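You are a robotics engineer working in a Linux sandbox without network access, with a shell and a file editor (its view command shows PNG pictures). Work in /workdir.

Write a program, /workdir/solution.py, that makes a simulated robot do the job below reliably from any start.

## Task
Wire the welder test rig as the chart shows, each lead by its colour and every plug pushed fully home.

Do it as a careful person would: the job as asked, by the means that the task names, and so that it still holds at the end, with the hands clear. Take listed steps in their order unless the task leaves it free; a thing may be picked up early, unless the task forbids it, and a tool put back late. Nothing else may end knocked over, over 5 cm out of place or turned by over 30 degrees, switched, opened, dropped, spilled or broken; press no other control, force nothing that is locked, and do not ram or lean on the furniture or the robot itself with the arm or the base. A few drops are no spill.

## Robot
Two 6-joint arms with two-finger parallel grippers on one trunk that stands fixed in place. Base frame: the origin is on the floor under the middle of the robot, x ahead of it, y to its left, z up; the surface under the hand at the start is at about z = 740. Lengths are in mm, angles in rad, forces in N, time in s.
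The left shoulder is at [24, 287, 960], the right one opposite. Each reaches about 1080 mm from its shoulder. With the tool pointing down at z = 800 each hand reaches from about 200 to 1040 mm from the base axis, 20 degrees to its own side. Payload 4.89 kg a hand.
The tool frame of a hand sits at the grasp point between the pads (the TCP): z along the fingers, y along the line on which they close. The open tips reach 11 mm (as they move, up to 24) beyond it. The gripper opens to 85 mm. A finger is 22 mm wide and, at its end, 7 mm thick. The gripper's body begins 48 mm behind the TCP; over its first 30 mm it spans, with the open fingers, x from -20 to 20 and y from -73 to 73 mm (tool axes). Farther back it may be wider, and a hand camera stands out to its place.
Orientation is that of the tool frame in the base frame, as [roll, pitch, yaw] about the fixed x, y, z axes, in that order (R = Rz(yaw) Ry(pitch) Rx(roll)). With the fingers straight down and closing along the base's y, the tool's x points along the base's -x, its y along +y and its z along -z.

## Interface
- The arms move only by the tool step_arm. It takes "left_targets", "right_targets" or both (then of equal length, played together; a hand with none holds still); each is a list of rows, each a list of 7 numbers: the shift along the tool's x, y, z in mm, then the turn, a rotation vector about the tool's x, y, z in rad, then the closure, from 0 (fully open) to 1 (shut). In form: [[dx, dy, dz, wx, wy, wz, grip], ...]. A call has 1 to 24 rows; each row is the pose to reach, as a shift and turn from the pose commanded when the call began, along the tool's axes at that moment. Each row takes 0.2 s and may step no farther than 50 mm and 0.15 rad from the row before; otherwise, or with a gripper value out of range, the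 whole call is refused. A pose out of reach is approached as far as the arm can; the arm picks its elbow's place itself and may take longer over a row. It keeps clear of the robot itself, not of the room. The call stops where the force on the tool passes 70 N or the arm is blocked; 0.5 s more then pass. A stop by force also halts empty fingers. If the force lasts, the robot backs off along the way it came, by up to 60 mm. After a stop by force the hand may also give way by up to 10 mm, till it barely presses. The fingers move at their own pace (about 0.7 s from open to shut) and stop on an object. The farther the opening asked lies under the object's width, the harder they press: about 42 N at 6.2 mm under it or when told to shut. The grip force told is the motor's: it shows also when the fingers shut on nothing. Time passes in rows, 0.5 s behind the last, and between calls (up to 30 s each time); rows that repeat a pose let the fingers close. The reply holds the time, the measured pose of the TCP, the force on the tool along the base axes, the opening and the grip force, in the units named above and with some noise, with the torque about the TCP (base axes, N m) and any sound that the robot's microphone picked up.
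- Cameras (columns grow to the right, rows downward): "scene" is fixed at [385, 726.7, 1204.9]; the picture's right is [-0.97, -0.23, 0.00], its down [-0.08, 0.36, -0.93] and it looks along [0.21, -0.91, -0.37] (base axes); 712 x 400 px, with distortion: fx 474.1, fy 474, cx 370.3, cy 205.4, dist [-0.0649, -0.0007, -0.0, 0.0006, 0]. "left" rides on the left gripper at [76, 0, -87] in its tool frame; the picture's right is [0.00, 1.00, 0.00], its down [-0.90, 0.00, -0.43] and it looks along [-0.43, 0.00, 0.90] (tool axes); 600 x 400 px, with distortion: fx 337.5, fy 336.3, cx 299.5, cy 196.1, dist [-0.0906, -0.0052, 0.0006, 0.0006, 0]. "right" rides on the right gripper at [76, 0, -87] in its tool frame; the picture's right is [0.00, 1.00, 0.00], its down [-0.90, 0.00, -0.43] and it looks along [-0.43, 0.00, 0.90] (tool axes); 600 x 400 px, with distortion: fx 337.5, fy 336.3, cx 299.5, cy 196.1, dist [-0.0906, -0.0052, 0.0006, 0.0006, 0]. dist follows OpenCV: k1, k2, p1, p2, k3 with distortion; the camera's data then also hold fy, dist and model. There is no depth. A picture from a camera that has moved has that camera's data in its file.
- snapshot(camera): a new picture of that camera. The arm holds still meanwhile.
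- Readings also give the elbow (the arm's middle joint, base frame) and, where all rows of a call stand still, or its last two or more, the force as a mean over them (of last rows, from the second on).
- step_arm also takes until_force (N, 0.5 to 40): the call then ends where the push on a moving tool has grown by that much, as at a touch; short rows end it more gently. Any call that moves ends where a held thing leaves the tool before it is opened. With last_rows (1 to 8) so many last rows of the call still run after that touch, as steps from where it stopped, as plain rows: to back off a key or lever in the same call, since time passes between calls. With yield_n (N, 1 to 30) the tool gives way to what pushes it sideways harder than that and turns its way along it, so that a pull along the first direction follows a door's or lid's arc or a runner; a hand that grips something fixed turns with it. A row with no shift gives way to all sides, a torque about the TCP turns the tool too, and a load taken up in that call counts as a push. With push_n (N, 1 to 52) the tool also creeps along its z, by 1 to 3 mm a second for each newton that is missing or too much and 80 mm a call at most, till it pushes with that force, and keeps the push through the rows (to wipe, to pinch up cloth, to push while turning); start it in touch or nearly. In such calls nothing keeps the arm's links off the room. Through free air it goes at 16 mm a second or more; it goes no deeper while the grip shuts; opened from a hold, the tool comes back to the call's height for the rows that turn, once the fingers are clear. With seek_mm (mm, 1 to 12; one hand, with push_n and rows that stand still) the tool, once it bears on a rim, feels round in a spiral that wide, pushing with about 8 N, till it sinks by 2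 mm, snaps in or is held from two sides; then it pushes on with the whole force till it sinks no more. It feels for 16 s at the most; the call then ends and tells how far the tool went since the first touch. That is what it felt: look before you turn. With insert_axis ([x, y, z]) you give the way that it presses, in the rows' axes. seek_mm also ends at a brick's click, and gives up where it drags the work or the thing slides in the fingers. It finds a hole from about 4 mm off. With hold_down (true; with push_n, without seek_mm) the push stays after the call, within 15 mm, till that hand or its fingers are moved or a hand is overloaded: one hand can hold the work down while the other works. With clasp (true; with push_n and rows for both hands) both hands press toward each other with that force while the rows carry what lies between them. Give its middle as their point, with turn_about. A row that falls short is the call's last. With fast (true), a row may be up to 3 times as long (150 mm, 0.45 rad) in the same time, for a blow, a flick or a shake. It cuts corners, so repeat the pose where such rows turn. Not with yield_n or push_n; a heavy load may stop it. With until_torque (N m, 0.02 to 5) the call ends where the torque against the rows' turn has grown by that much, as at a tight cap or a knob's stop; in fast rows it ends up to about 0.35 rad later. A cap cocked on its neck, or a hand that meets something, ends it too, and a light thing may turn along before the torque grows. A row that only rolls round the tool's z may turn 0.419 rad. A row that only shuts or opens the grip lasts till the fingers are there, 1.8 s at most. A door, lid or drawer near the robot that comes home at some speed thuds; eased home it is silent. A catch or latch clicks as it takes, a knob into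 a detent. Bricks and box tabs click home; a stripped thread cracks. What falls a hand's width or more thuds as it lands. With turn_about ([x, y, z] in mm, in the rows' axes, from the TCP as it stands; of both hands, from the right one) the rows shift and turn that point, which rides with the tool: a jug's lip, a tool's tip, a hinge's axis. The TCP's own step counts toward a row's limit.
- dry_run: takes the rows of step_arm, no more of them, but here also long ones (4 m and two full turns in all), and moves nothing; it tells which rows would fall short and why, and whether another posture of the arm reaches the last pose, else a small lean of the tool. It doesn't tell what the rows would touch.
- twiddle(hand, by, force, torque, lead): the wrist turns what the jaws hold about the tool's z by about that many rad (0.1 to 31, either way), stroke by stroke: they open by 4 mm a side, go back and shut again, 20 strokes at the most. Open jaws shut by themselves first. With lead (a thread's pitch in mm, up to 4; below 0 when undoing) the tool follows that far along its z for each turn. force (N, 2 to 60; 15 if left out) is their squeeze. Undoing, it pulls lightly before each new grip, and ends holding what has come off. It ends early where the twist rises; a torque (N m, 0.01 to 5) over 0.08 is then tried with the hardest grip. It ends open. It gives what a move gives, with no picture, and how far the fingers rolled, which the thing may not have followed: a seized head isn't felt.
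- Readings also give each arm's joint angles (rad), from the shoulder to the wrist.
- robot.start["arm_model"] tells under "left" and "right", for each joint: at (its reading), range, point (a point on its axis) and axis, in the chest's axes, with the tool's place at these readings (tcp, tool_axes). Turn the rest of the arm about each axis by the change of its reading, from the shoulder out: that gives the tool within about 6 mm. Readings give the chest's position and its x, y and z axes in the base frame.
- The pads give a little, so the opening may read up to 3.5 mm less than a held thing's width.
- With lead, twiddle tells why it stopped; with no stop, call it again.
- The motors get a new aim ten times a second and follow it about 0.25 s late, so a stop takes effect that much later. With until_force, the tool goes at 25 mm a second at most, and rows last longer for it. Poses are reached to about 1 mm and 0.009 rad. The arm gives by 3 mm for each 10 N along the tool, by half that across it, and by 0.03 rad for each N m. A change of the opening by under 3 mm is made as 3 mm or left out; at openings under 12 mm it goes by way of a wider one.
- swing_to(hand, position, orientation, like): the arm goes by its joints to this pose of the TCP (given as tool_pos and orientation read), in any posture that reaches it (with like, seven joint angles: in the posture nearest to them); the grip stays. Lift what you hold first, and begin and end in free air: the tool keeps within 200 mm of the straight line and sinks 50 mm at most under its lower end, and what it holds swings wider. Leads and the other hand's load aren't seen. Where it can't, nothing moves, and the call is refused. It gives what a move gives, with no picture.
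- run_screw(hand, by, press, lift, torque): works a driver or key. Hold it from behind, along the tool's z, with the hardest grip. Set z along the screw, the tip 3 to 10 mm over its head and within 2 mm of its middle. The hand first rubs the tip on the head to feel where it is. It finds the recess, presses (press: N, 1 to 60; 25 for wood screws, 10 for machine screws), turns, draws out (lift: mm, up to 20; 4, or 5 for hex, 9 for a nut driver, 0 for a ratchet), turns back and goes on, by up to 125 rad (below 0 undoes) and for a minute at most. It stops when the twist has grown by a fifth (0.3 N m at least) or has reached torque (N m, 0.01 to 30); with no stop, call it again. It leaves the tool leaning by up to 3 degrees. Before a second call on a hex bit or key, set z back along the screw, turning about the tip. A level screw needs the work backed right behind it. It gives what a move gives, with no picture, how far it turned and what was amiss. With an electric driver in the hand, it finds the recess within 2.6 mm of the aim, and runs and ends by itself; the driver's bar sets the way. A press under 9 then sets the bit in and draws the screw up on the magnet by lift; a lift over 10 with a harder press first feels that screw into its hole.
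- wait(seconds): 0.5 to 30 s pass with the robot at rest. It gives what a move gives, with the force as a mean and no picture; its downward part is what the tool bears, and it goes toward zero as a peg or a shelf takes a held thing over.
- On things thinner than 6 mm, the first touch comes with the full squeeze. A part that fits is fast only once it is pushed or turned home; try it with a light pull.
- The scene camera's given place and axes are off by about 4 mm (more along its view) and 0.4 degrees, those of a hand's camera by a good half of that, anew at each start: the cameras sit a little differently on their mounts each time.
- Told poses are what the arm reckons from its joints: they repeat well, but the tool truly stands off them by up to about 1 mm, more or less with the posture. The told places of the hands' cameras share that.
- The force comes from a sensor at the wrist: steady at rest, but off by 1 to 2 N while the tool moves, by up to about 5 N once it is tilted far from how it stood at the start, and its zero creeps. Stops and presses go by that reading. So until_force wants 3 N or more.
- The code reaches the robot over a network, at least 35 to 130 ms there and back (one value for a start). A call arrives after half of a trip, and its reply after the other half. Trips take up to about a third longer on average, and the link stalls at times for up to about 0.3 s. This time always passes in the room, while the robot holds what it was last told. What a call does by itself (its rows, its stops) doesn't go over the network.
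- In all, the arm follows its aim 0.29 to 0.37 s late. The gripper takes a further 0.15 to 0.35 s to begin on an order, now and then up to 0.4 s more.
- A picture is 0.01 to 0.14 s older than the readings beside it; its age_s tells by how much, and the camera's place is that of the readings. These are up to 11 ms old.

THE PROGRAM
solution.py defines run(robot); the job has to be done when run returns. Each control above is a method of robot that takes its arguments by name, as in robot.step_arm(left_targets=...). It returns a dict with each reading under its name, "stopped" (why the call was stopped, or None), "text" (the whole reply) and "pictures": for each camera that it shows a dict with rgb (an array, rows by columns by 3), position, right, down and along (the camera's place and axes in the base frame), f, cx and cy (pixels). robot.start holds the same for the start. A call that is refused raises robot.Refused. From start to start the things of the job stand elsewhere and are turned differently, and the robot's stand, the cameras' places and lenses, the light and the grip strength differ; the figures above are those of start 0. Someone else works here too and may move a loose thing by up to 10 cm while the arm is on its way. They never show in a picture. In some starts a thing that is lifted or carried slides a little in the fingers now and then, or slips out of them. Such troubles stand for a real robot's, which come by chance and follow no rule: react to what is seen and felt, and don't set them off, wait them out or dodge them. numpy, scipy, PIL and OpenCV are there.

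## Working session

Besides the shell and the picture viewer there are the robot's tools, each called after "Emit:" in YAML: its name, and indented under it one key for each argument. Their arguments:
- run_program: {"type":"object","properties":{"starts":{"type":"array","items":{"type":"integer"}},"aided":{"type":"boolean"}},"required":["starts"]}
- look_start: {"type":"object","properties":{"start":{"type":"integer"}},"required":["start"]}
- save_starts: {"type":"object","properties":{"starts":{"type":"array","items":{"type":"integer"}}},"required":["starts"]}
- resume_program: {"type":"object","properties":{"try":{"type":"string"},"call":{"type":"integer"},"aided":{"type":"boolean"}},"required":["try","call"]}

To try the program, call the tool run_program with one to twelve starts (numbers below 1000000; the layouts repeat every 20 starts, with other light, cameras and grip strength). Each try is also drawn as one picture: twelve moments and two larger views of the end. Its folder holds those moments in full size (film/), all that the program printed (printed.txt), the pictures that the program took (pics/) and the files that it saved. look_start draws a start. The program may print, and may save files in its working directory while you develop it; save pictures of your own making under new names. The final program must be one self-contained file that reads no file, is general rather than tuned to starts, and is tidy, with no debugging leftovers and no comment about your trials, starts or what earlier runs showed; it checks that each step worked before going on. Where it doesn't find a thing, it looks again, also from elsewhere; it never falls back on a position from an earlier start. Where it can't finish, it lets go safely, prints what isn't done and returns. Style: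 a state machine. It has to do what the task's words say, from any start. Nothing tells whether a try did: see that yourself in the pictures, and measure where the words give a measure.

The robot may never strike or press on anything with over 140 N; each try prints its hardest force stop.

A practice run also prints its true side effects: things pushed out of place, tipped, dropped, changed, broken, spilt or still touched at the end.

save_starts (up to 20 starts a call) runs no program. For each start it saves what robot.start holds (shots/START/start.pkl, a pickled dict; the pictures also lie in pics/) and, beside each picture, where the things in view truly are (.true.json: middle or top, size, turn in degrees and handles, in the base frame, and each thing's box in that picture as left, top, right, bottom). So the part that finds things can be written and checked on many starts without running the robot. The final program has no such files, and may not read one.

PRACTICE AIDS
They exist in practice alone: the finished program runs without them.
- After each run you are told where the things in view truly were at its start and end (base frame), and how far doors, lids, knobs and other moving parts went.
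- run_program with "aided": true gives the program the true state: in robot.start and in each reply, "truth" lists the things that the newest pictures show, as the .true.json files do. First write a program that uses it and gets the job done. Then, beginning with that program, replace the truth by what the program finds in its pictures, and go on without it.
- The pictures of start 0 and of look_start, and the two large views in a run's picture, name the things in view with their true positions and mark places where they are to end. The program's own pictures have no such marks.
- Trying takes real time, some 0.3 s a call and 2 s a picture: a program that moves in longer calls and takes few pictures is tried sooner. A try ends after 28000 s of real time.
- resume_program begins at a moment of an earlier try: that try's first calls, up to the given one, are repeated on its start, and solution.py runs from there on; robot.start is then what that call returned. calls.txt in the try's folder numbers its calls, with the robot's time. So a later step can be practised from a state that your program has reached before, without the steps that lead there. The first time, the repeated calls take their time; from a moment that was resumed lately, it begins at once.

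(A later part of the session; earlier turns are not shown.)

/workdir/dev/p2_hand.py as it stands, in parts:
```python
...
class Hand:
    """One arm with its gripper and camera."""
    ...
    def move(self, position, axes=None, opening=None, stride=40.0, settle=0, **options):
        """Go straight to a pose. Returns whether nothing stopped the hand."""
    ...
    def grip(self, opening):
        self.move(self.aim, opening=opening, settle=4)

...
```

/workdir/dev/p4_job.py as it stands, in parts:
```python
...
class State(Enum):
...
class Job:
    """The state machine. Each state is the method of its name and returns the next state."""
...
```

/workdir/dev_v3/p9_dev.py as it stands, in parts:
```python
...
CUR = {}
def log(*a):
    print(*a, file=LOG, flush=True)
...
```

```bash
cd /workdir && cat dev/p4_job.py
```

```text
# ---------------------------------------------------------------- the job

CARRY_HEIGHT = 64.0  # of a carried plug over the table, clear of the seated ones
HOVER = 22.0  # between pin and socket while aiming
PUSH_LIMIT = 52.0
MOST_STATES = 500


class State(Enum):
    FIND_RIG = auto()
    CALIBRATE = auto()
    READ_CHART = auto()
    SURVEY = auto()
    SEARCH = auto()
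    CHOOSE = auto()
    INSPECT = auto()
    PULL_FREE = auto()
    GRASP = auto()
    CARRY = auto()
    AIM = auto()
    ENTER = auto()
    PUSH = auto()
    RELEASE = auto()
    REGRIP = auto()
    PUT_DOWN = auto()
    VERIFY = auto()
    FINISH = auto()


@dataclass
class Move:
    """A plug and the socket that it is to go into."""
    plug: Plug
    socket: str
    cost: float = 0.0  # of getting hold of the plug
    harm: float = 0.0  # to the other moves if this one comes first
    grasp: Grasp = None  # known once the plug has been inspected


class Job:
    """The state machine. Each state is the method of its name and returns the next state."""

    def __init__(self, robot):
        self.robot = robot
        self.left, self.right = self.hands = Hand(robot, "left"), Hand(robot, "right")
        self.chart = {}  # the colour of each socket's plug
        self.filled = set()  # the sockets that hold their plug
        self.regrips = dict.fromkeys(SOCKETS, 0)
        self.not_home = set()  # filled sockets whose plug won't go further in
        self.moves = []
        self.failures = []  # the plugs, as they lay, at which an attempt came to nothing
        self.snagged = set()  # the colours of leads that caught on another while carried
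        self.searches = 0
        self.hand, self.move = self.left, None  # the hand at work and its move
        self.held = None  # the plug between its fingers, in the tool frame
        self.trail = []  # the poses through which that plug was carried
        self.mouth = None  # where that plug's pin is to enter
        self.rest = None  # the force on the hand before the pin touches

    def run(self):
        state = State.FIND_RIG
        for _ in range(MOST_STATES):
            if state is State.FINISH:
                break
            try:
                state = getattr(self, state.name.lower())()
            except self.robot.Refused as refusal:
                print("The robot refused a call:", refusal)
                break
        self.finish()

    # ------------------------------------------------------------ helpers

    def take_hand(self, *places):
        """Work with the hand on the side of these places, and park the other."""
        self.hand = self.left if np.mean(places, axis=0)[1] > 0 else self.right
        (self.right if self.hand is self.left else self.left).park()

    def sockets_for(self, colour):
        return [socket for socket in SOCKETS if self.chart[socket] == colour]

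    def partner(self, socket):
        return next(other for other in self.sockets_for(self.chart[socket]) if other != socket)

    def home(self, socket):
        """A plug as it stands when it is home in the socket."""
        heading = self.hand.rig.heading
        return Plug(self.chart[socket], self.hand.sockets[socket] - PLUG_FACE * direction(heading), heading)

    def other_end(self, move):
        """The plug at the other end of a move's lead, loose or seated."""
        socket = self.partner(move.socket)
        return next((other.plug for other in self.moves if other.socket == socket), self.home(socket))

    def clutter(self, move, cables):
        return Clutter(plug_balls(map(self.home, self.filled)),
                       plug_balls(other.plug for other in self.moves if other is not move), cables)

    def failed(self, plug):
        """What earlier failures at this plug add to its cost."""
        return 0.45 * NO_WAY * sum(other.colour == plug.colour
                                   and np.linalg.norm(other.centre - plug.centre) < 10
                                   for other in self.failures)

    def give_up_attempt(self):
        """Let go, take the hand out from among the cables and look afresh."""
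        self.failures.append(self.move.plug)
        self.let_go(100.0)
        return State.SURVEY

    def let_go(self, distance):
        """Open the fingers, wide where there is room, so no cable stays wedged, and draw back."""
        hand, self.held = self.hand, None
        if hand.rig.local(hand.position)[0] < -95.0:
            hand.grip(45.0)
        elif hand.opening < 10.0:
            hand.grip(hand.width + 8.0)
        hand.back_out(distance)

    def holding(self):
        return 2 * PLUG_RADIUS - 2.0 < self.hand.width < 2 * PLUG_RADIUS + 1.0

    def in_hand(self):
        return self.held.moved(self.hand.position, self.hand.axes)

    def note_hold(self, plug):
        """Keep where the plug is in the closed fingers, which centre and align it."""
        held = plug.moved(-self.hand.position @ self.hand.axes, self.hand.axes.T)
        self.held = replace(held, centre=held.centre * [1, 0, 1], yaw=np.pi)

    def pose_for(self, tip):
        """The hand's pose that puts the held plug's tip at a place, level and square to the rig."""
        axes = tool_axes(self.hand.rig.heading, np.clip(self.held.pitch, 0.15, 0.65))
        return tip - axes @ self.held.point(PLUG_TIP), axes

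    def depth(self):
        """How far the held plug's pin is in its socket."""
        return (self.in_hand().point(PLUG_TIP) - self.mouth) @ direction(self.hand.rig.heading)

    def descend(self, grasp):
        """Lower the open fingers into the grasp, or onto a cable that lies under them."""
        hand, down = self.hand, grasp.axes[:, 2]
        rest = hand.force
        if not hand.move(grasp.position - 7.0 * down, grasp.axes, stride=5.0, until_force=6.0):
            return False
        if np.linalg.norm(hand.force - rest) < 2.0:
            hand.reckon()
        for short in (3.0, 0.0):
            hand.move(grasp.position - short * down, grasp.axes, stride=2.5)
            if (hand.force - rest)[2] > 3.5:
                hand.move(hand.position - 0.6 * down)
                break
        return hand.position[2] - grasp.position[2] < 5.5

    def standoff(self, socket, view):
        """How far the plug in this socket stands off from home, or None if none shows."""
        home = self.home(socket)
        fits = [fit_plug([view], home, IN_SOCKET, replace(home, centre=home.point(-out)), front=False)
                for out in (0.0, 5.0, 10.0)]
        plug = max(fits, key=lambda fit: fit.support)
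        return (home.centre - plug.centre) @ home.axis if plug.support > 0.5 else None

    def check_socket(self, socket, view, tolerance):
        """Note what the socket holds. Returns the state that puts it right, or None."""
        standoff = self.standoff(socket, view)
        for yaw, tilt in ((0.0, 0.0), (0.5 * self.hand.side, 0.25)):
            if standoff is None or standoff > tolerance:
                standoff = self.standoff(socket, self.hand.look_at(self.home(socket).centre, yaw, tilt))
        if standoff is None:
            self.filled.discard(socket)
            return State.SURVEY
        self.filled.add(socket)
        self.not_home.discard(socket)
        if standoff > tolerance and self.regrips[socket] < 4:
            home = self.home(socket)
            self.move = Move(replace(home, centre=home.point(-standoff)), socket)
            return State.REGRIP
        if standoff > 2.0:
            self.not_home.add(socket)
        return None

    # ------------------------------------------------------------ getting to know the rig

    def find_rig(self):
        for x, y, z, tilt in ((480, 240, 1000, 0.55), (420, 300, 1060, 0.6), (540, 200, 1040, 0.4)):
            for hand in (self.right, self.left):
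                hand.move(np.array([x, hand.side * y - 40.0, z]), tool_axes(0.0, tilt), settle=1)
            rig = find_rig([hand.look() for hand in self.hands])
            if rig:
                self.left.rig = self.right.rig = rig
                return State.CALIBRATE
        print("The rig was not found.")
        return State.FINISH

    def calibrate(self):
        for hand, other, middle in ((self.right, self.left, -150), (self.left, self.right, 130)):
            other.park()
            views = []
            for shift in (0, 25, -25):
                views += [hand.look_from(x + shift, middle + y + shift, z, yaw, tilt)
                          for x, y, z, yaw, tilt in (
                              (-230, 0, 210, 0.0, 0.5), (-190, 110, 160, -0.6, 0.5),
                              (-215, 0, 100, 0.0, 0.85), (-190, -110, 160, 0.6, 0.5),
                              (-160, 0, 175, 0.0, 0.1))]
                measured = measure_sockets(views, hand.rig)
                if measured:
                    hand.mount, hand.rig, hand.sockets = measured
                    break
            else:
                print("The sockets could not be measured.")
                return State.FINISH
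        return State.READ_CHART

    def read_chart(self):
        readings = []
        for x, y, z, tilt in ((-160, 0, 290, 1.13), (-120, 30, 270, 1.13), (-200, 40, 310, 1.13),
                              (-140, -40, 300, 1.05), (-100, 0, 320, 1.0), (-180, 80, 260, 1.2)):
            reading = read_chart(self.left.look_from(x, y, z, 0.0, tilt), self.left.rig)
            if reading and reading in readings:
                self.chart = reading
                print("Chart:", ", ".join(f"{socket} {colour}" for socket, colour in reading.items()))
                return State.SURVEY
            readings.append(reading)
        print("The chart could not be read.")
        return State.FINISH

    # ------------------------------------------------------------ choosing a plug

    def survey(self):
        """Find the loose plugs, and give each its socket: the left one the left, so no lead loops."""
        if len(self.filled) == len(SOCKETS):
            return State.VERIFY
        wanted = {colour: [socket for socket in self.sockets_for(colour) if socket not in self.filled]
                  for colour in COLOURS}
        views, plugs, rig = [], [], self.hand.rig
        for x, y, z, yaw, tilt in ((-185, 180, 330, 0.0, -0.1), (-270, 150, 200, 0.0, 0.25),
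                                   (-290, 300, 330, 0.0, -0.25), (-230, 220, 190, -0.6, 0.25)):
            for hand in sorted(self.hands, key=lambda hand: hand is not self.hand):
                views.append(hand.look_from(x, hand.side * y - 15, z, hand.side * yaw, tilt))
                plugs = distinct(plugs + find_plugs(views[-1], hand.rig, filter(wanted.get, COLOURS)))
            self.moves = []
            for colour, sockets in wanted.items():
                found = [plug for plug in plugs if plug.colour == colour][:len(sockets)]
                found.sort(key=lambda plug: -rig.local(plug.centre)[1])
                if len(found) == 1:
                    sockets = sorted(sockets, key=lambda s: abs(SOCKETS[s] - rig.local(found[0].centre)[1]))
                self.moves += map(Move, found, sockets)
            if len(self.moves) + len(self.filled) == len(SOCKETS):
                break
        if not self.moves:
            return State.SEARCH
        self.weigh_moves(views)
        return State.CHOOSE

    def search(self):
        """Look for a missing plug in its socket, or else draw its lead out to bring it to light."""
        self.searches += 1
        if self.searches > 8:
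            print("No further plug was found.")
            return State.FINISH
        empty = [socket for socket in SOCKETS if socket not in self.filled]
        socket = empty[self.searches % len(empty)]
        plug, other = self.home(socket), self.home(self.partner(socket))
        self.take_hand(plug.centre, other.centre)
        hand, rig = self.hand, self.hand.rig
        remedy = self.check_socket(socket, hand.look_at(plug.centre, 0.0, 0.1), 2.0)
        if remedy is not State.SURVEY:
            return remedy or State.SURVEY
        middle = rig.local((plug.centre + other.centre) / 2)[1]
        view = hand.look_from(-200.0, middle, 330.0, 0.0, -0.15)
        bend = find_bend(view, rig, plug.colour, other.centre)
        if bend is None:
            return State.SURVEY
        yaw = rig.heading + np.copysign(np.pi / 2, (other.centre - bend) @ rig.axes[:, 1])
        self.move = Move(Plug(plug.colour, bend + 27.0 * direction(yaw), yaw), socket)
        return State.PULL_FREE

    def weigh_moves(self, views):
        """Estimate how hard each plug is to take, and how each move would hinder the others."""
        rig, harm = self.hand.rig, np.zeros((len(self.moves),) * 2)
        for i, move in enumerate(self.moves):
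            plug, candidates = move.plug, plug_grasps(move.plug, rig)
            view = max(views, key=lambda view: unit(view.position - plug.centre)[2]
                       * view.sees(plug.point(np.array([-25.0, 20.0]))).all())
            cables = cable_balls([view], rig, plug, CABLE_LEVELS[:1], plug.centre, 36.0)
            move.cost = best_grasp(candidates, rig, self.clutter(move, cables)).cost
            ends = [end.point(-27.0) for end in (plug, self.home(move.socket), self.other_end(move))]
            for j, first in enumerate(self.moves):
                if first.plug.colour != plug.colour:
                    hanging = hanging_balls(rig, first.socket, self.partner(first.socket))
                    distance = np.linalg.norm(hanging[:, :2] - plug.centre[:2], axis=1).min()
                    here, there, other = (within_arch(rig, self.sockets_for(first.plug.colour), end)
                                          for end in ends)
                    hooked = abs(here - there) * abs(here - other)
                    harm[i, j] = 0.4 * NO_WAY * (ramp(distance, 45.0, 15.0) + hooked)
                    if np.linalg.norm(self.home(first.socket).centre - plug.centre) < 100.0:
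                        seated = Clutter(plug_balls([self.home(first.socket)]), NO_BALLS, NO_BALLS)
                        harm[i, j] += (best_grasp(candidates, rig, seated).cost - best_grasp(
                            candidates, rig, Clutter(NO_BALLS, NO_BALLS, NO_BALLS)).cost)
                elif first is not move:
                    tail = plug.frame.local(self.home(first.socket).point(-40.0))
                    clearance = tail[1] * np.sign(SOCKETS[first.socket] - SOCKETS[move.socket])
                    harm[i, j] = (2.0 * NO_WAY * ramp(clearance, 70.0, 10.0)
                                  + 2.0 * ramp(np.linalg.norm(tail), 200.0, 320.0))
        for move, total in zip(self.moves, harm_if_first(harm)):
            move.harm = total + (0.0 if self.partner(move.socket) in self.filled else 1.0)

    def choose(self):
        move = self.move = min(self.moves, key=lambda move: move.harm + move.cost + self.failed(move.plug))
        if self.failed(move.plug) > 3 * NO_WAY:
            print("No plug can be taken any more.")
            return State.FINISH
        self.take_hand(move.plug.centre, self.hand.sockets[move.socket])
        if move.grasp is None:
            return State.INSPECT
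        if move.cost + self.failed(move.plug) >= NO_WAY or move.plug.colour in self.snagged:
            return State.PULL_FREE
        return State.GRASP

    def inspect(self):
        """Measure the chosen plug and the cables around it from close by, and plan its grasp."""
        move, rig = self.move, self.hand.rig
        views = self.hand.look_around(move.plug.centre)
        plug = locate_plug(views, rig, move.plug)
        if plug is None:
            self.failures.append(move.plug)
            return State.PULL_FREE if self.failed(move.plug) > NO_WAY else State.SURVEY
        cables = cable_balls(views, rig, plug, CABLE_LEVELS, plug.centre, 56.0)
        move.plug = plug
        move.grasp = best_grasp(plug_grasps(plug, rig), rig, self.clutter(move, cables))
        move.cost = move.grasp.cost - 1.0 * (move.grasp.cost < NO_WAY)
        return State.CHOOSE

    # ------------------------------------------------------------ getting hold of it

    def pull_free(self):
        """Draw a plug that can't be taken where it lies into the open by its cable."""
        hand, rig, plug = self.hand, self.hand.rig, self.move.plug
        middle = plug.point(-80.0)
        views = hand.look_around(middle)
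        path = trace_cable(views, rig, plug)
        cables = cable_balls(views, rig, plug, CABLE_LEVELS, middle, 130.0)
        own = np.linalg.norm((cables[:, None, :3] - path) * [1, 1, 0.5], axis=2).min(axis=1) < 6.0
        clutter = self.clutter(self.move, cables[~own])
        under = np.flatnonzero(views[0].covered(plug.colour, path) > 0.9).max(initial=0)
        grasp = best_grasp(cable_grasps(path, under, rig), rig, clutter, CABLE_WIDTH)
        least = 4.0 * under + 60.0 if plug.colour in self.snagged else 0.0
        self.snagged.discard(plug.colour)
        self.failures.append(plug)
        if grasp.cost >= NO_WAY or not hand.travel(grasp.position - 90.0 * grasp.axes[:, 2],
                                                   grasp.axes, grasp.opening):
            return State.SURVEY
        if self.descend(grasp):
            hand.grip(0.0)
            if 1.0 < hand.width < 1.5 * CABLE_WIDTH:
                pull = best_pull(plug, path, grasp.position, least, rig, clutter)
                hand.move(hand.aim + 6.0 * UP, stride=6.0)
                hand.move(hand.aim + pull, stride=5.0, until_force=5.0)
        self.let_go(100.0)
        return State.SURVEY

    def grasp(self):
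        hand, plug, grasp = self.hand, self.move.plug, self.move.grasp
        if not hand.travel(grasp.position - 70.0 * grasp.axes[:, 2], grasp.axes, grasp.opening):
            return self.give_up_attempt()
        seen = fit_plug([hand.look()], plug, LYING)
        if seen.support < 0.3 or np.linalg.norm(seen.centre - plug.centre) > 3.5:
            self.failures.append(plug)
            return State.SURVEY
        if not self.descend(grasp):
            return self.give_up_attempt()
        hand.grip(0.0)
        if hand.width > 2 * PLUG_RADIUS + 1.0 and hand.position[2] + 3.5 < plug.centre[2] + FINGER_TIP:
            hand.grip(max(grasp.opening, hand.width + 4.0))
            hand.move(hand.aim - 3.5 * grasp.axes[:, 2])
            hand.grip(0.0)
        if not self.holding():
            return self.give_up_attempt()
        self.note_hold(plug)
        return State.CARRY

    # ------------------------------------------------------------ plugging it in

    def carry(self):
        """Draw the plug back from under what is near it, lift it and bring it before its socket."""
        hand, rig, plug = self.hand, self.hand.rig, self.in_hand()
        x, _, z = rig.local(plug.centre)
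        near_rig = x > -80.0
        back = (-80.0 - x) * rig.axes[:, 0] if near_rig else np.zeros(3)
        back = back - (8.0 if near_rig else 18.0) * plug.axis * (plug.axis @ rig.axes[:, 0] > -0.3)
        start, mouth = hand.aim, hand.sockets[self.move.socket]
        over = mouth + (CARRY_HEIGHT - SOCKET_HEIGHT) * UP
        hand.move(start + 4.0 * UP, stride=4.0)
        self.trail = []
        for pose in ((start + back + 12.0 * UP, hand.aim_axes),
                     (start + back + (CARRY_HEIGHT - z) * UP, hand.aim_axes),
                     self.pose_for(over - 50.0 * rig.axes[:, 0]),
                     self.pose_for(over - 30.0 * rig.axes[:, 0]),
                     self.pose_for(mouth - HOVER * rig.axes[:, 0])):
            went = hand.tow(*pose)
            if not self.holding():
                print(f"A {plug.colour} plug slipped out of the fingers.")
                return self.give_up_attempt()
            if not went:
                self.snagged.add(plug.colour)
                return State.PUT_DOWN
            self.trail.append(pose)
        return State.AIM

    def aim(self):
        """See the socket and how the plug now sits in the fingers, in one picture."""
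        hand, rig, expected = self.hand, self.hand.rig, self.in_hand()
        view = hand.look()
        plug = fit_plug([view], expected, AS_GRASPED)
        starts = [replace(expected, centre=expected.frame.at(ahead, 0.0, up), pitch=pitch)
                  for ahead, up, pitch in itertools.product((-5, 0, 5), (-3, 0), (-0.3, 0.0, 0.3))]
        slipped = max((fit_plug([view], start, SLIPPED) for start in starts),
                      key=lambda fit: fit.support)
        if slipped.support > plug.support + 0.2:
            plug = slipped
        if plug.support < 0.4:
            return State.PUT_DOWN
        aside = (plug.point(PLUG_TIP) - expected.point(PLUG_TIP)) @ rig.axes[:, 1]
        self.note_hold(plug)
        if not 0.05 < self.held.pitch < 0.75:
            return State.PUT_DOWN
        self.mouth = hand.sockets[self.move.socket]
        seen = find_socket(view, self.mouth, rig.heading, 4.0)
        if seen is not None and np.linalg.norm(seen - self.mouth) < 2.5:
            self.mouth = seen - 0.5 * aside * rig.axes[:, 1]
        return State.ENTER

    def enter(self):
        """Feel the pin into the socket, trying the places around the aim in turn."""
        hand, axes = self.hand, self.hand.rig.axes
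        for aside, up in ((0, 0), (0, 2.5), (0, -2.5), (0, 5), (0, -5), (2.5, 0), (-2.5, 0)):
            mouth = self.mouth + axes @ [0.0, aside, up]
            before = self.pose_for(mouth - 5.0 * axes[:, 0])
            hand.move(*before, stride=8.0, settle=1)
            hand.reckon()
            self.rest, touched = hand.force, np.inf
            for ahead in np.arange(0.0, 13.0, 2.0):
                hand.move(*self.pose_for(mouth + ahead * axes[:, 0]), stride=3.0)
                push, depth = (self.rest - hand.force) @ axes[:, 0], self.depth()
                if push > 2.5:
                    touched = min(touched, depth)
                if push > 9.0 or depth > 7.0:
                    break
            if not self.holding():
                return self.give_up_attempt()
            if depth > 7.0 or depth > max(3.0, touched + 1.5):
                return State.PUSH
            hand.move(*before, stride=8.0)
        return State.PUT_DOWN

    def push(self):
        """Push till the plug has snapped in and bears on the socket, giving way sideways."""
        hand, inward = self.hand, self.hand.rig.axes[:, 0]
        hand.heard, since_snap, width = "", 0, hand.width
        for _ in range(24):
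            force = hand.force - self.rest
            push = -force @ inward
            since_snap += "snap" in hand.heard
            sliding = hand.width < width - 1.0 or self.depth() > PLUG_TIP - PLUG_FACE + 4.0
            if (since_snap > 2 or push > PUSH_LIMIT or (sliding and not since_snap)
                    or rig_gap(hand.rig, hand.position, hand.axes, hand.width) < -0.5):
                break
            hand.move(hand.aim + 1.8 * inward + 0.08 * (force + push * inward))
        hand.move(hand.aim + 0.3 * ((hand.force - self.rest) @ inward) * inward, stride=3.0)
        return State.RELEASE

    def release(self):
        hand, socket = self.hand, self.move.socket
        self.let_go(55.0)
        snapped = "snap" in hand.heard and "pop" not in hand.heard
        remedy = self.check_socket(socket, hand.look(), 2.0 if snapped else 0.7)
        if remedy is State.SURVEY:
            self.failures.append(self.move.plug)
        elif remedy is None:
            print(f"A {self.chart[socket]} plug is in {socket}.")
            self.failures = []
        return remedy or State.SURVEY

    def regrip(self):
        """Take a plug that stands off in its socket anew: by its barrel, or else from behind it."""
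        hand, plug, socket = self.hand, self.move.plug, self.move.socket
        self.regrips[socket] += 1
        along, tilt, opening = (-30.5, 0.1, 20.0) if self.regrips[socket] % 2 == 0 else (-4.0, 0.26, 24.0)
        axes = tool_axes(plug.yaw, tilt)
        grasp = Grasp(plug.point(along) - 15.0 * axes[:, 2], axes, opening, 0.0)
        there = hand.travel(grasp.position - 55.0 * axes[:, 2], axes, opening)
        self.rest, self.mouth, hand.heard = hand.force, hand.sockets[socket], ""
        if there and self.descend(grasp):
            hand.grip(0.0)
        if not 1.2 * CABLE_WIDTH < hand.width < 2 * PLUG_RADIUS + 1.0:
            return State.RELEASE
        self.note_hold(plug)
        return State.PUSH

    def put_down(self):
        """Take the held plug back the way it came and lay it on the table."""
        hand = self.hand
        hand.move(hand.aim + 2.0 * hand.force, stride=5.0, until_force=7.0)
        while self.trail and hand.tow(*self.trail.pop()):
            pass
        height = hand.aim[2] - finger_drop(np.arccos(-hand.aim_axes[2, 2])) - hand.rig.origin[2]
        hand.move(hand.aim - (height - 4.0) * UP, stride=4.0, until_force=5.0)
        return self.give_up_attempt()

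    # ------------------------------------------------------------ the end

    def verify(self):
        """Look at every plug once more, since later work may have pulled at it."""
        sockets = list(SOCKETS)
        for group in (sockets[:2], sockets[2:4], sockets[4:7], sockets[7:]):
            middle = np.mean([self.home(socket).centre for socket in group], axis=0)
            self.take_hand(middle)
            view = self.hand.look_at(middle, 0.0, 0.1)
            for socket in group:
                remedy = self.check_socket(socket, view, 2.0)
                if remedy:
                    return remedy
        return State.FINISH

    def finish(self):
        if self.held:
            self.put_down()
        for hand in self.hands:
            if hand.rig:
                hand.park()
        undone = [socket for socket in SOCKETS if socket not in self.filled - self.not_home]
        print("No plug is home in: " + ", ".join(undone) if undone else "The rig is wired as the chart shows.")


def run(robot):
    Job(robot).run()
```

```bash
cd /workdir && cat dev/p9_dev.py; cat dev/fn.sh; cat dev/s.py; ls runs
```

```text
# ================================================================ dev hooks
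import pickle, time
np.set_printoptions(precision=1, suppress=True, linewidth=200)
LOG = open('log.txt', 'w')
SHOTS = []
CUR = {}
def log(*a):
    print(*a, file=LOG, flush=True)
def ps(p):
    return 'None' if p is None else f"{p.colour}{p.centre} y{np.degrees(p.yaw):.0f} p{np.degrees(p.pitch):.1f} s{p.support:.2f}"

class Spy:
    def __init__(self, robot):
        self.robot, self.start, self.n, self.Refused = robot, robot.start, 0, robot.Refused
        self.t = 0
    def __getattr__(self, name):
        f = getattr(self.robot, name)
        def call(**k):
            r = f(**k); self.n += 1
            self.last = r
            if name == 'step_arm':
                self.t = r['time_s']
                h = 'left' if 'left_targets' in k else 'right'
                heard = [l for l in r['text'].splitlines() if l.startswith('heard')]
                if CUR.get('state') in ('grasp', 'carry', 'enter', 'push', 'release', 'regrip', 'put_down', 'pull_free', 'aim') or r['stopped'] or heard:
                    j = CUR['job']
                    d = f"d={j.depth():.1f}" if j.held is not None and j.mouth is not None and CUR['state'] in ('enter', 'push') else ''
                    log(f"      #{self.n} {h[0]} {np.array(r[h+'_tool_pos'])} F{np.array(r[h+'_contact_force'])} w{r[h+'_gripper_width']} {d}", ('STOP ' + r['stopped'][:130]) if r['stopped'] else '', heard or '')
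            return r
        return call

def tup(p): return p and (p.colour, p.centre, p.yaw, p.pitch)
_look = Hand.look
def look(self):
    v = _look(self)
    r = self.robot.last
    j = CUR['job']
    SHOTS.append(dict(hand=self.name, pic=r['pictures'][self.name], pos=self.position, axes=self.axes, width=self.width, camera=self.camera,
                      mount=self.mount, rig=self.rig and (self.rig.origin, self.rig.heading), sockets=self.sockets, state=CUR['state'], call=self.robot.n,
                      truth=r.get('truth'), socket=j.move and j.move.socket, seated=set(j.filled), plug=j.move and tup(j.move.plug), held=tup(j.held),
                      moves=[(tup(m.plug), m.socket) for m in j.moves]))
    log(f"    shot {len(SHOTS)-1} call {self.robot.n} {self.name}")
    return v
Hand.look = look
_travel = Hand.travel
def travel(self, position, axes, opening):
    r = _travel(self, position, axes, opening)
    if not r: log('    TRAVEL short', self.name, position, self.position, self.robot.last['text'][-300:].replace('\n', ' | ') if False else '')
    return r
Hand.travel = travel

_step = Hand.step
def step(self, rows, **o):
    want = self.aim + self.aim_axes @ rows[-1][:3]
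    r = _step(self, rows, **o)
    if not r and not self.reply['stopped']: log('    MISMATCH', self.robot.n, want, self.position, self.reply['text'][:400].replace('\n', ' | '))
    return r
Hand.step = step

def hook(name):
    f = getattr(Job, name)
    def g(self):
        CUR['state'], CUR['job'] = name, self
        t = time.process_time(); spy = self.left.robot; n0 = len(SHOTS)
        log(f"{name} call {spy.n} t={spy.t:.0f} shot={n0}")
        before = self.held
        r = f(self)
        if name == 'survey' and r is not State.VERIFY:
            rig = self.left.rig
            log('   ', len(SHOTS) - n0, 'views', ' '.join(f"{m.socket}:{m.plug.colour[0]}({rig.local(m.plug.centre)[0]:.0f},{rig.local(m.plug.centre)[1]:.0f},{np.degrees(wrap(m.plug.yaw)):.0f})={m.cost:.1f}+{m.harm:.1f}" for m in self.moves))
        if name == 'calibrate':
            for h in self.hands: log('   ', h.name, h.rig and h.rig.origin, h.mount[:3], np.degrees(h.mount[3:]))
        if name == 'choose': log('   ', self.hand.name, self.move.socket)
        if name == 'inspect':
            m = self.move
            log('   ', m.socket, ps(m.plug), f"cost {m.cost:.1f}", f"open {m.grasp.opening} tilt {np.degrees(np.arccos(-m.grasp.axes[2,2])):.0f} local {m.plug.frame.local(m.grasp.position)}" if m.grasp and m.grasp.axes is not None else '')
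        if name == 'aim' and self.held: log('    held', ps(before), '->', ps(self.held), 'mouth', self.mouth - self.hand.sockets[self.move.socket] if r is State.ENTER else '')
        log(f"  -> {r and r.name} cpu {time.process_time()-t:.1f}")
        return r
    setattr(Job, name, g)
for s in State: hook(s.name.lower())

_so = Job.standoff
def standoff(self, socket, view):
    r = _so(self, socket, view); log('    standoff', socket, r and round(r, 1)); return r
Job.standoff = standoff

def run(robot):
    t = time.time()
    try:
        Job(Spy(robot)).run()
    finally:
        log('real', time.time() - t)
        pickle.dump(SHOTS, open('shots.pkl', 'wb'))
show () 
{ 
    awk -v a=$2 -v b=$3 '{ if (match($0,/#[0-9]+/)) {n=substr($0,RSTART+1,RLENGTH-1)+0} else if (match($0,/call [0-9]+/)) {n=substr($0,RSTART+5,RLENGTH-5)+0}; if (n>=a && n<=b) print }' runs/$1/log.txt | grep -v "shot [0-9]\|^  ->" | cut -c1-200
}
"""one line per attempt"""
import sys,re
for run in sys.argv[1:]:
    print('==',run)
    L=open(f'/workdir/runs/{run}/log.txt').read().split('\n')
    out='';st=None;n=0;maxf=0
    import numpy as np
    for l in L:
        m=re.match(r'(\w+) call (\d+) t=(\d+) shot=(\d+)',l)
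        if m:
            st=m[1];n=0;maxf=0
            if st=='survey': print(out); out=f"[{m[2]}|s{m[4]}]"
            if st in('pull_free','regrip','put_down','verify','finish'): out+=f" {st.upper()}@{m[2]}s{m[4]}"
            if st=='inspect': sh=m[4]
            continue
        if l.startswith('      #'):
            n+=1; f=re.search(r'F\[(.*?)\]',l); maxf=max(maxf,np.linalg.norm([float(x) for x in f[1].split()]))
            if 'STOP' in l: out+=f" STOP({st}{l.split()[0]})"
            if 'heard' in l: out+=' '+re.search(r"heard: ([^']*)",l)[1][:12]
        elif 'views' in l and not l.strip().startswith('2 views'): out+=' '+l.split()[0]+'views'
        elif st=='inspect' and 'cost' in l:
            w=l.split(); out+=f" <{w[0]} s{sh} "+re.search(r' (y-?\d+)',l)[1]+' '+re.search(r' (s[\d.]+)',l)[1]+' c'+re.search(r'cost (\S+)',l)[1]+'>'
        elif 'TRAVEL' in l or 'MISMATCH' in l: out+=' '+l.split()[0]
        elif 'held' in l:
            a=re.findall(r'\[(.*?)\] y\S+ p(\S+) s(\S+)',l); d=np.array(a[1][0].split(),float)-np.array(a[0][0].split(),float)
            out+=f" held d({d[0]:.1f},{d[2]:.1f},{float(a[1][1])-float(a[0][1]):.0f}) s{a[1][2]}"
        elif 'standoff' in l: out+=' so'+l.split()[-1]
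        elif l.startswith('  ->'):
            nx=l.split()[1]
            if st in('enter','push'): out+=f" {st}{n}/{maxf:.0f}N"
            if st in('grasp','carry','aim','enter') and nx in('SURVEY','PUT_DOWN'): out+=f" {st.upper()}-FAIL"
        elif l.startswith('real'): out+=' '+l[:9]
    print(out)
002_start1
003_start0
004_start0
005_start0
006_start0
007_start20
007_start21
007_start22
007_start23
007_start24
007_start25
007_start26
007_start27
007_start28
007_start29
008_start22
008_start27
008_start28
009_start1
010_start1
010_start2
010_start3
010_start4
011_start10
011_start11
011_start12
011_start13
011_start14
011_start15
011_start4
011_start5
011_start6
011_start7
011_start8
011_start9
```

```bash
cd /workdir && cat > dev/p8_faults.py <<'EOF'


# ================================================================ fault injection (dev only)
FAULT = dict(short=0, done=set())
def once(key):
    if key in FAULT['done']: return False
    FAULT['done'].add(key); log('    FAULT', key); return True

_push = Job.push
def push(self):
    n, r = len(self.filled - {self.move.socket}), self.regrips[self.move.socket]
    if (n == 0 and r == 0 and once('short0')) or (n == 5 and r < 2 and once(f'short5_{r}')) or (n == 7 and r < 2 and once(f'short7_{r}')):
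        CUR['state'] = 'push'
        self.hand.heard = ''
        log('push call 0 t=0 shot=0')
        return State.RELEASE
    return _push(self)
Job.push = push

_tow = Hand.tow
def tow(self, position, axes):
    j = CUR['job']; n = len(j.filled)
    if CUR['state'] == 'carry' and len(j.trail) == 2:
        if (n == 2 and once('drop2')) or (n == 6 and once('drop6')):
            self.move((self.aim + position) / 2, stride=10.0)
            self.grip(25.0); self.grip(0.0)
        if n == 4 and once('snag4'):
            self.move((self.aim + position) / 2, stride=10.0)
            return False
    if CUR['state'] == 'carry' and len(j.trail) == 4 and n == 8 and once('drop8'):
        self.move(position, axes, stride=10.0)
        self.grip(25.0); self.grip(0.0)
    return _tow(self, position, axes)
Hand.tow = tow

_aim = Job.aim
def aim(self):
    if len(self.filled) == 3 and once('putdown3'): return State.PUT_DOWN
    return _aim(self)
Job.aim = aim

_find_plugs = find_plugs
def find_plugs(view, rig, colours):
    j = CUR['job']
    if len(j.filled) == 9 and j.searches == 0: return []
    return _find_plugs(view, rig, colours)
EOF
cat > dev/build.sh <<'EOF'
#!/bin/bash
cd /workdir
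cat dev/p1_see.py dev/p2_hand.py dev/p3_plan.py dev/p4_job.py > solution.py
[ "$1" = final ] || cat dev/p9_dev.py >> solution.py
[ "$1" = fault ] && cat dev/p8_faults.py >> solution.py
python3 -m py_compile solution.py && wc -l solution.py
EOF
sed -i "s/        elif 'TRAVEL' in l or 'MISMATCH' in l: out+=' '+l.split()\[0\]/        elif 'FAULT' in l: out+=' *'+l.split()[1]+'*'\n&/; s/if st in('pull_free','regrip','put_down','verify','finish')/if st in('pull_free','regrip','put_down','verify','finish','search')/" dev/s.py
dev/build.sh fault
```

```text
1610 solution.py
```

Emit:
run_program:
  starts: [16,17,18,19,20]
  aided: true

```text
start 16: the program ran to its end; ended at 1200 s after 749 calls; force stops 0; side effects: none; picture: runs/012_start16/film.png
truly, at the start (base frame, mm): red test lead middle [527.0, -22.0, 743.0]; red test plug middle [613.0, 56.0, 747.0], turned -69.0 degrees; red test plug middle [643.0, -24.0, 747.0], turned -69.0 degrees; blue test lead middle [572.0, 219.0, 743.0]; blue test plug middle [687.0, 199.0, 747.0], turned -122.0 degrees; blue test plug middle [642.0, 125.0, 747.0], turned -122.0 degrees; green test lead middle [556.0, -258.0, 743.0]; green test plug middle [672.0, -244.0, 747.0], turned -105.0 degrees; green test plug middle [650.0, -327.0, 747.0], turned -105.0 degrees; white test lead middle [644.0, 64.0, 743.0]; white test plug middle [759.0, 47.0, 747.0], turned -120.0 degrees; white test plug middle [715.0, -27.0, 747.0], turned -120.0 degrees; yellow test lead middle [610.0, -113.0, 743.0]; yellow test plug middle [724.0, -91.0, 747.0], turned -101.0 degrees; yellow test plug middle [708.0, -176.0, 747.0], turned -101.0 degrees; knurled nut middle [700.0, 615.0, 746.0], turned -90.0 degrees
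truly, at the end (base frame, mm): red test lead middle [690.0, 133.0, 761.0]; red test plug middle [781.0, 243.0, 782.0], turned -90.0 degrees; red test plug middle [781.0, 25.0, 782.0], turned -91.0 degrees; blue test lead middle [677.0, 129.0, 761.0]; blue test plug middle [781.0, 187.0, 782.0], turned -89.0 degrees; blue test plug middle [781.0, 70.0, 782.0], turned -90.0 degrees; green test lead middle [734.0, -238.0, 796.0]; green test plug middle [781.0, -110.0, 782.0], turned -89.0 degrees; green test plug middle [781.0, -320.0, 782.0], turned -90.0 degrees; white test lead middle [684.0, -115.0, 760.0]; white test plug middle [781.0, -20.0, 782.0], turned -90.0 degrees; white test plug middle [781.0, -210.0, 782.0], turned -91.0 degrees; yellow test lead middle [686.0, -165.0, 761.0]; yellow test plug middle [781.0, -65.0, 782.0], turned -90.0 degrees; yellow test plug middle [781.0, -265.0, 782.0], turned -90.0 degrees; cotton wiping cloth middle [723.0, -623.0, 758.0], its own corners [[677.0, -619.0, 741.0], [730.0, -733.0, 756.0], [665.0, -662.0, 777.0], [798.0, -497.0, 743.0]], 22% lying open
Chart: L red, N blue, 1 blue, 2 red, 3 white, 4 yellow, 5 green, PROBE white, FLASH yellow, EARTH green
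A blue plug is in N.
A yellow plug is in 4.
A green plug slipped out of the fingers.
A green plug is in EARTH.
A green plug is in 5.
A yellow plug is in FLASH.
A white plug is in PROBE.
A blue plug slipped out of the fingers.
A blue plug is in 1.
A white plug is in 3.
A red plug slipped out of the fingers.
A red plug is in 2.
A red plug is in L.
The rig is wired as the chart shows.

start 17: the program ran to its end; ended at 1164 s after 736 calls; force stops 0; side effects: none; picture: runs/012_start17/film.png
truly, at the start (base frame, mm): red test lead middle [647.0, 191.0, 743.0]; red test plug middle [748.0, 248.0, 747.0], turned -82.0 degrees; red test plug middle [759.0, 163.0, 747.0], turned -82.0 degrees; blue test lead middle [613.0, 333.0, 743.0]; blue test plug middle [700.0, 411.0, 747.0], turned -70.0 degrees; blue test plug middle [730.0, 330.0, 747.0], turned -70.0 degrees; green test lead middle [670.0, -226.0, 743.0]; green test plug middle [761.0, -153.0, 747.0], turned -73.0 degrees; green test plug middle [785.0, -236.0, 747.0], turned -73.0 degrees; white test lead middle [688.0, 23.0, 743.0]; white test plug middle [762.0, 113.0, 747.0], turned -61.0 degrees; white test plug middle [803.0, 38.0, 747.0], turned -61.0 degrees; yellow test lead middle [584.0, 6.0, 743.0]; yellow test plug middle [670.0, 84.0, 747.0], turned -69.0 degrees; yellow test plug middle [701.0, 5.0, 748.0], turned -70.0 degrees
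truly, at the end (base frame, mm): red test lead middle [739.0, 234.0, 761.0]; red test plug middle [831.0, 343.0, 782.0], turned -89.0 degrees; red test plug middle [831.0, 125.0, 782.0], turned -90.0 degrees; blue test lead middle [728.0, 221.0, 761.0]; blue test plug middle [831.0, 287.0, 782.0], turned -90.0 degrees; blue test plug middle [831.0, 170.0, 782.0], turned -90.0 degrees; green test lead middle [738.0, -115.0, 760.0]; green test plug middle [831.0, -10.0, 782.0], turned -90.0 degrees; green test plug middle [831.0, -220.0, 782.0], turned -90.0 degrees; white test lead middle [734.0, -16.0, 761.0]; white test plug middle [830.0, 80.0, 782.0], turned -90.0 degrees; white test plug middle [831.0, -110.0, 782.0], turned -91.0 degrees; yellow test lead middle [735.0, -65.0, 764.0]; yellow test plug middle [831.0, 35.0, 782.0], turned -90.0 degrees; yellow test plug middle [831.0, -165.0, 782.0], turned -91.0 degrees
Chart: L red, N blue, 1 blue, 2 red, 3 white, 4 yellow, 5 green, PROBE white, FLASH yellow, EARTH green
A red plug is in L.
A green plug is in EARTH.
A green plug slipped out of the fingers.
A green plug is in 5.
A yellow plug is in FLASH.
A red plug is in 2.
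A white plug is in PROBE.
A yellow plug slipped out of the fingers.
A yellow plug is in 4.
A white plug is in 3.
A blue plug slipped out of the fingers.
A blue plug is in N.
A blue plug is in 1.
The rig is wired as the chart shows.

start 18: the program ran to its end; ended at 1153 s after 738 calls; force stops 0; side effects: none; picture: runs/012_start18/film.png
truly, at the start (base frame, mm): red test lead middle [591.0, 140.0, 743.0]; red test plug middle [695.0, 191.0, 747.0], turned -85.0 degrees; red test plug middle [703.0, 106.0, 747.0], turned -85.0 degrees; blue test lead middle [521.0, 262.0, 742.0]; blue test plug middle [619.0, 325.0, 747.0], turned -79.0 degrees; blue test plug middle [635.0, 241.0, 747.0], turned -79.0 degrees; green test lead middle [603.0, -210.0, 743.0]; green test plug middle [719.0, -200.0, 747.0], turned -107.0 degrees; green test plug middle [694.0, -282.0, 747.0], turned -107.0 degrees; white test lead middle [569.0, 48.0, 744.0]; white test plug middle [685.0, 60.0, 747.0], turned -106.0 degrees; white test plug middle [662.0, -24.0, 748.0], turned -107.0 degrees; yellow test lead middle [609.0, -53.0, 743.0]; yellow test plug middle [723.0, -73.0, 747.0], turned -121.0 degrees; yellow test plug middle [678.0, -146.0, 747.0], turned -122.0 degrees
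truly, at the end (base frame, mm): red test lead middle [690.0, 184.0, 761.0]; red test plug middle [782.0, 293.0, 782.0], turned -90.0 degrees; red test plug middle [781.0, 75.0, 782.0], turned -90.0 degrees; blue test lead middle [677.0, 178.0, 761.0]; blue test plug middle [781.0, 237.0, 782.0], turned -91.0 degrees; blue test plug middle [781.0, 120.0, 782.0], turned -90.0 degrees; green test lead middle [688.0, -161.0, 761.0]; green test plug middle [781.0, -60.0, 782.0], turned -90.0 degrees; white test lead middle [692.0, -52.0, 794.0]; white test plug middle [781.0, 30.0, 782.0], turned -90.0 degrees; white test plug middle [781.0, -160.0, 782.0], turned -90.0 degrees; yellow test lead middle [685.0, -115.0, 764.0]; yellow test plug middle [781.0, -15.0, 782.0], turned -90.0 degrees; cotton wiping cloth middle [723.0, -573.0, 758.0], its own corners [[677.0, -569.0, 741.0], [730.0, -683.0, 756.0], [665.0, -612.0, 777.0], [798.0, -447.0, 743.0]], 22% lying open
Chart: L red, N blue, 1 blue, 2 red, 3 white, 4 yellow, 5 green, PROBE white, FLASH yellow, EARTH green
A red plug is in L.
A yellow plug is in FLASH.
A red plug slipped out of the fingers.
A white plug is in 3.
A red plug is in 2.
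A blue plug is in 1.
A blue plug is in N.
A white plug slipped out of the fingers.
A yellow plug is in 4.
A white plug is in PROBE.
A green plug slipped out of the fingers.
A green plug is in EARTH.
A green plug is in 5.
The rig is wired as the chart shows.

start 19: the program ran to its end; ended at 1204 s after 754 calls; force stops 0; side effects: none; picture: runs/012_start19/film.png
truly, at the start (base frame, mm): red test lead middle [486.0, 67.0, 743.0]; red test plug middle [569.0, 148.0, 747.0], turned -67.0 degrees; red test plug middle [602.0, 69.0, 747.0], turned -67.0 degrees; blue test lead middle [466.0, 273.0, 743.0]; blue test plug middle [571.0, 323.0, 747.0], turned -86.0 degrees; blue test plug middle [577.0, 237.0, 747.0], turned -86.0 degrees; green test lead middle [476.0, -310.0, 743.0]; green test plug middle [574.0, -246.0, 747.0], turned -79.0 degrees; green test plug middle [590.0, -330.0, 747.0], turned -79.0 degrees; white test lead middle [543.0, -8.0, 747.0]; white test plug middle [656.0, 18.0, 747.0], turned -101.0 degrees; white test plug middle [639.0, -66.0, 747.0], turned -101.0 degrees; yellow test lead middle [424.0, -100.0, 742.0]; yellow test plug middle [521.0, -36.0, 747.0], turned -78.0 degrees; yellow test plug middle [539.0, -120.0, 747.0], turned -78.0 degrees; cotton wiping cloth middle [623.0, -623.0, 758.0], its own corners [[577.0, -619.0, 741.0], [630.0, -733.0, 756.0], [565.0, -662.0, 777.0], [698.0, -497.0, 743.0]], 22% lying open
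truly, at the end (base frame, mm): red test lead middle [589.0, 134.0, 761.0]; red test plug middle [681.0, 243.0, 782.0], turned -89.0 degrees; red test plug middle [681.0, 25.0, 782.0], turned -89.0 degrees; blue test lead middle [577.0, 127.0, 761.0]; blue test plug middle [681.0, 187.0, 782.0], turned -90.0 degrees; blue test plug middle [681.0, 70.0, 782.0], turned -90.0 degrees; green test lead middle [588.0, -215.0, 760.0]; green test plug middle [681.0, -110.0, 782.0], turned -90.0 degrees; green test plug middle [681.0, -320.0, 782.0], turned -90.0 degrees; white test lead middle [585.0, -117.0, 761.0]; white test plug middle [681.0, -20.0, 782.0], turned -90.0 degrees; white test plug middle [681.0, -210.0, 782.0], turned -90.0 degrees; yellow test lead middle [586.0, -161.0, 763.0]; yellow test plug middle [681.0, -65.0, 782.0], turned -90.0 degrees; yellow test plug middle [681.0, -265.0, 782.0], turned -91.0 degrees; cotton wiping cloth middle [623.0, -623.0, 758.0], its own corners [[577.0, -619.0, 741.0], [630.0, -733.0, 756.0], [565.0, -662.0, 777.0], [698.0, -497.0, 743.0]], 22% lying open
Chart: L red, N blue, 1 blue, 2 red, 3 white, 4 yellow, 5 green, PROBE white, FLASH yellow, EARTH green
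A red plug is in L.
A green plug is in EARTH.
A green plug slipped out of the fingers.
A green plug is in 5.
A yellow plug is in FLASH.
A white plug is in 3.
A red plug is in 2.
A white plug slipped out of the fingers.
A blue plug is in 1.
A blue plug is in N.
A white plug slipped out of the fingers.
A white plug is in PROBE.
A yellow plug is in 4.
The rig is wired as the chart shows.

start 20: the program ran to its end; ended at 1255 s after 798 calls; force stops 0; side effects: none; picture: runs/012_start20/film.png
truly, at the start (base frame, mm): red test lead middle [516.0, 72.0, 743.0]; red test plug middle [626.0, 107.0, 747.0], turned -94.0 degrees; red test plug middle [621.0, 21.0, 747.0], turned -94.0 degrees; blue test lead middle [442.0, 167.0, 743.0]; blue test plug middle [556.0, 140.0, 747.0], turned -125.0 degrees; blue test plug middle [506.0, 70.0, 748.0], turned -125.0 degrees; green test lead middle [412.0, -265.0, 742.0]; green test plug middle [517.0, -216.0, 747.0], turned -87.0 degrees; green test plug middle [522.0, -301.0, 747.0], turned -87.0 degrees; white test lead middle [550.0, -34.0, 745.0]; white test plug middle [666.0, -21.0, 747.0], turned -109.0 degrees; white test plug middle [638.0, -103.0, 747.0], turned -109.0 degrees; yellow test lead middle [445.0, -115.0, 743.0]; yellow test plug middle [555.0, -77.0, 747.0], turned -93.0 degrees; yellow test plug middle [551.0, -163.0, 747.0], turned -93.0 degrees
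truly, at the end (base frame, mm): red test lead middle [589.0, 78.0, 764.0]; red test plug middle [681.0, 193.0, 782.0], turned -89.0 degrees; red test plug middle [681.0, -25.0, 782.0], turned -90.0 degrees; blue test lead middle [577.0, 81.0, 760.0]; blue test plug middle [681.0, 137.0, 782.0], turned -90.0 degrees; blue test plug middle [681.0, 20.0, 782.0], turned -90.0 degrees; green test lead middle [588.0, -264.0, 760.0]; green test plug middle [681.0, -160.0, 782.0], turned -90.0 degrees; green test plug middle [681.0, -370.0, 782.0], turned -91.0 degrees; white test lead middle [585.0, -165.0, 761.0]; white test plug middle [681.0, -70.0, 782.0], turned -90.0 degrees; white test plug middle [681.0, -260.0, 782.0], turned -90.0 degrees; yellow test lead middle [586.0, -216.0, 761.0]; yellow test plug middle [681.0, -115.0, 782.0], turned -90.0 degrees; yellow test plug middle [681.0, -315.0, 782.0], turned -91.0 degrees; cotton wiping cloth middle [623.0, -673.0, 758.0], its own corners [[577.0, -669.0, 741.0], [630.0, -783.0, 756.0], [565.0, -712.0, 777.0], [698.0, -547.0, 743.0]], 22% lying open
Chart: L red, N blue, 1 blue, 2 red, 3 white, 4 yellow, 5 green, PROBE white, FLASH yellow, EARTH green
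A green plug is in 5.
A green plug is in EARTH.
A yellow plug slipped out of the fingers.
A yellow plug slipped out of the fingers.
A yellow plug is in FLASH.
A red plug is in L.
A blue plug is in N.
A blue plug is in 1.
A red plug slipped out of the fingers.
A yellow plug is in 4.
A white plug is in PROBE.
A white plug slipped out of the fingers.
A white plug is in 3.
A red plug is in 2.
The rig is wired as the chart shows.
```

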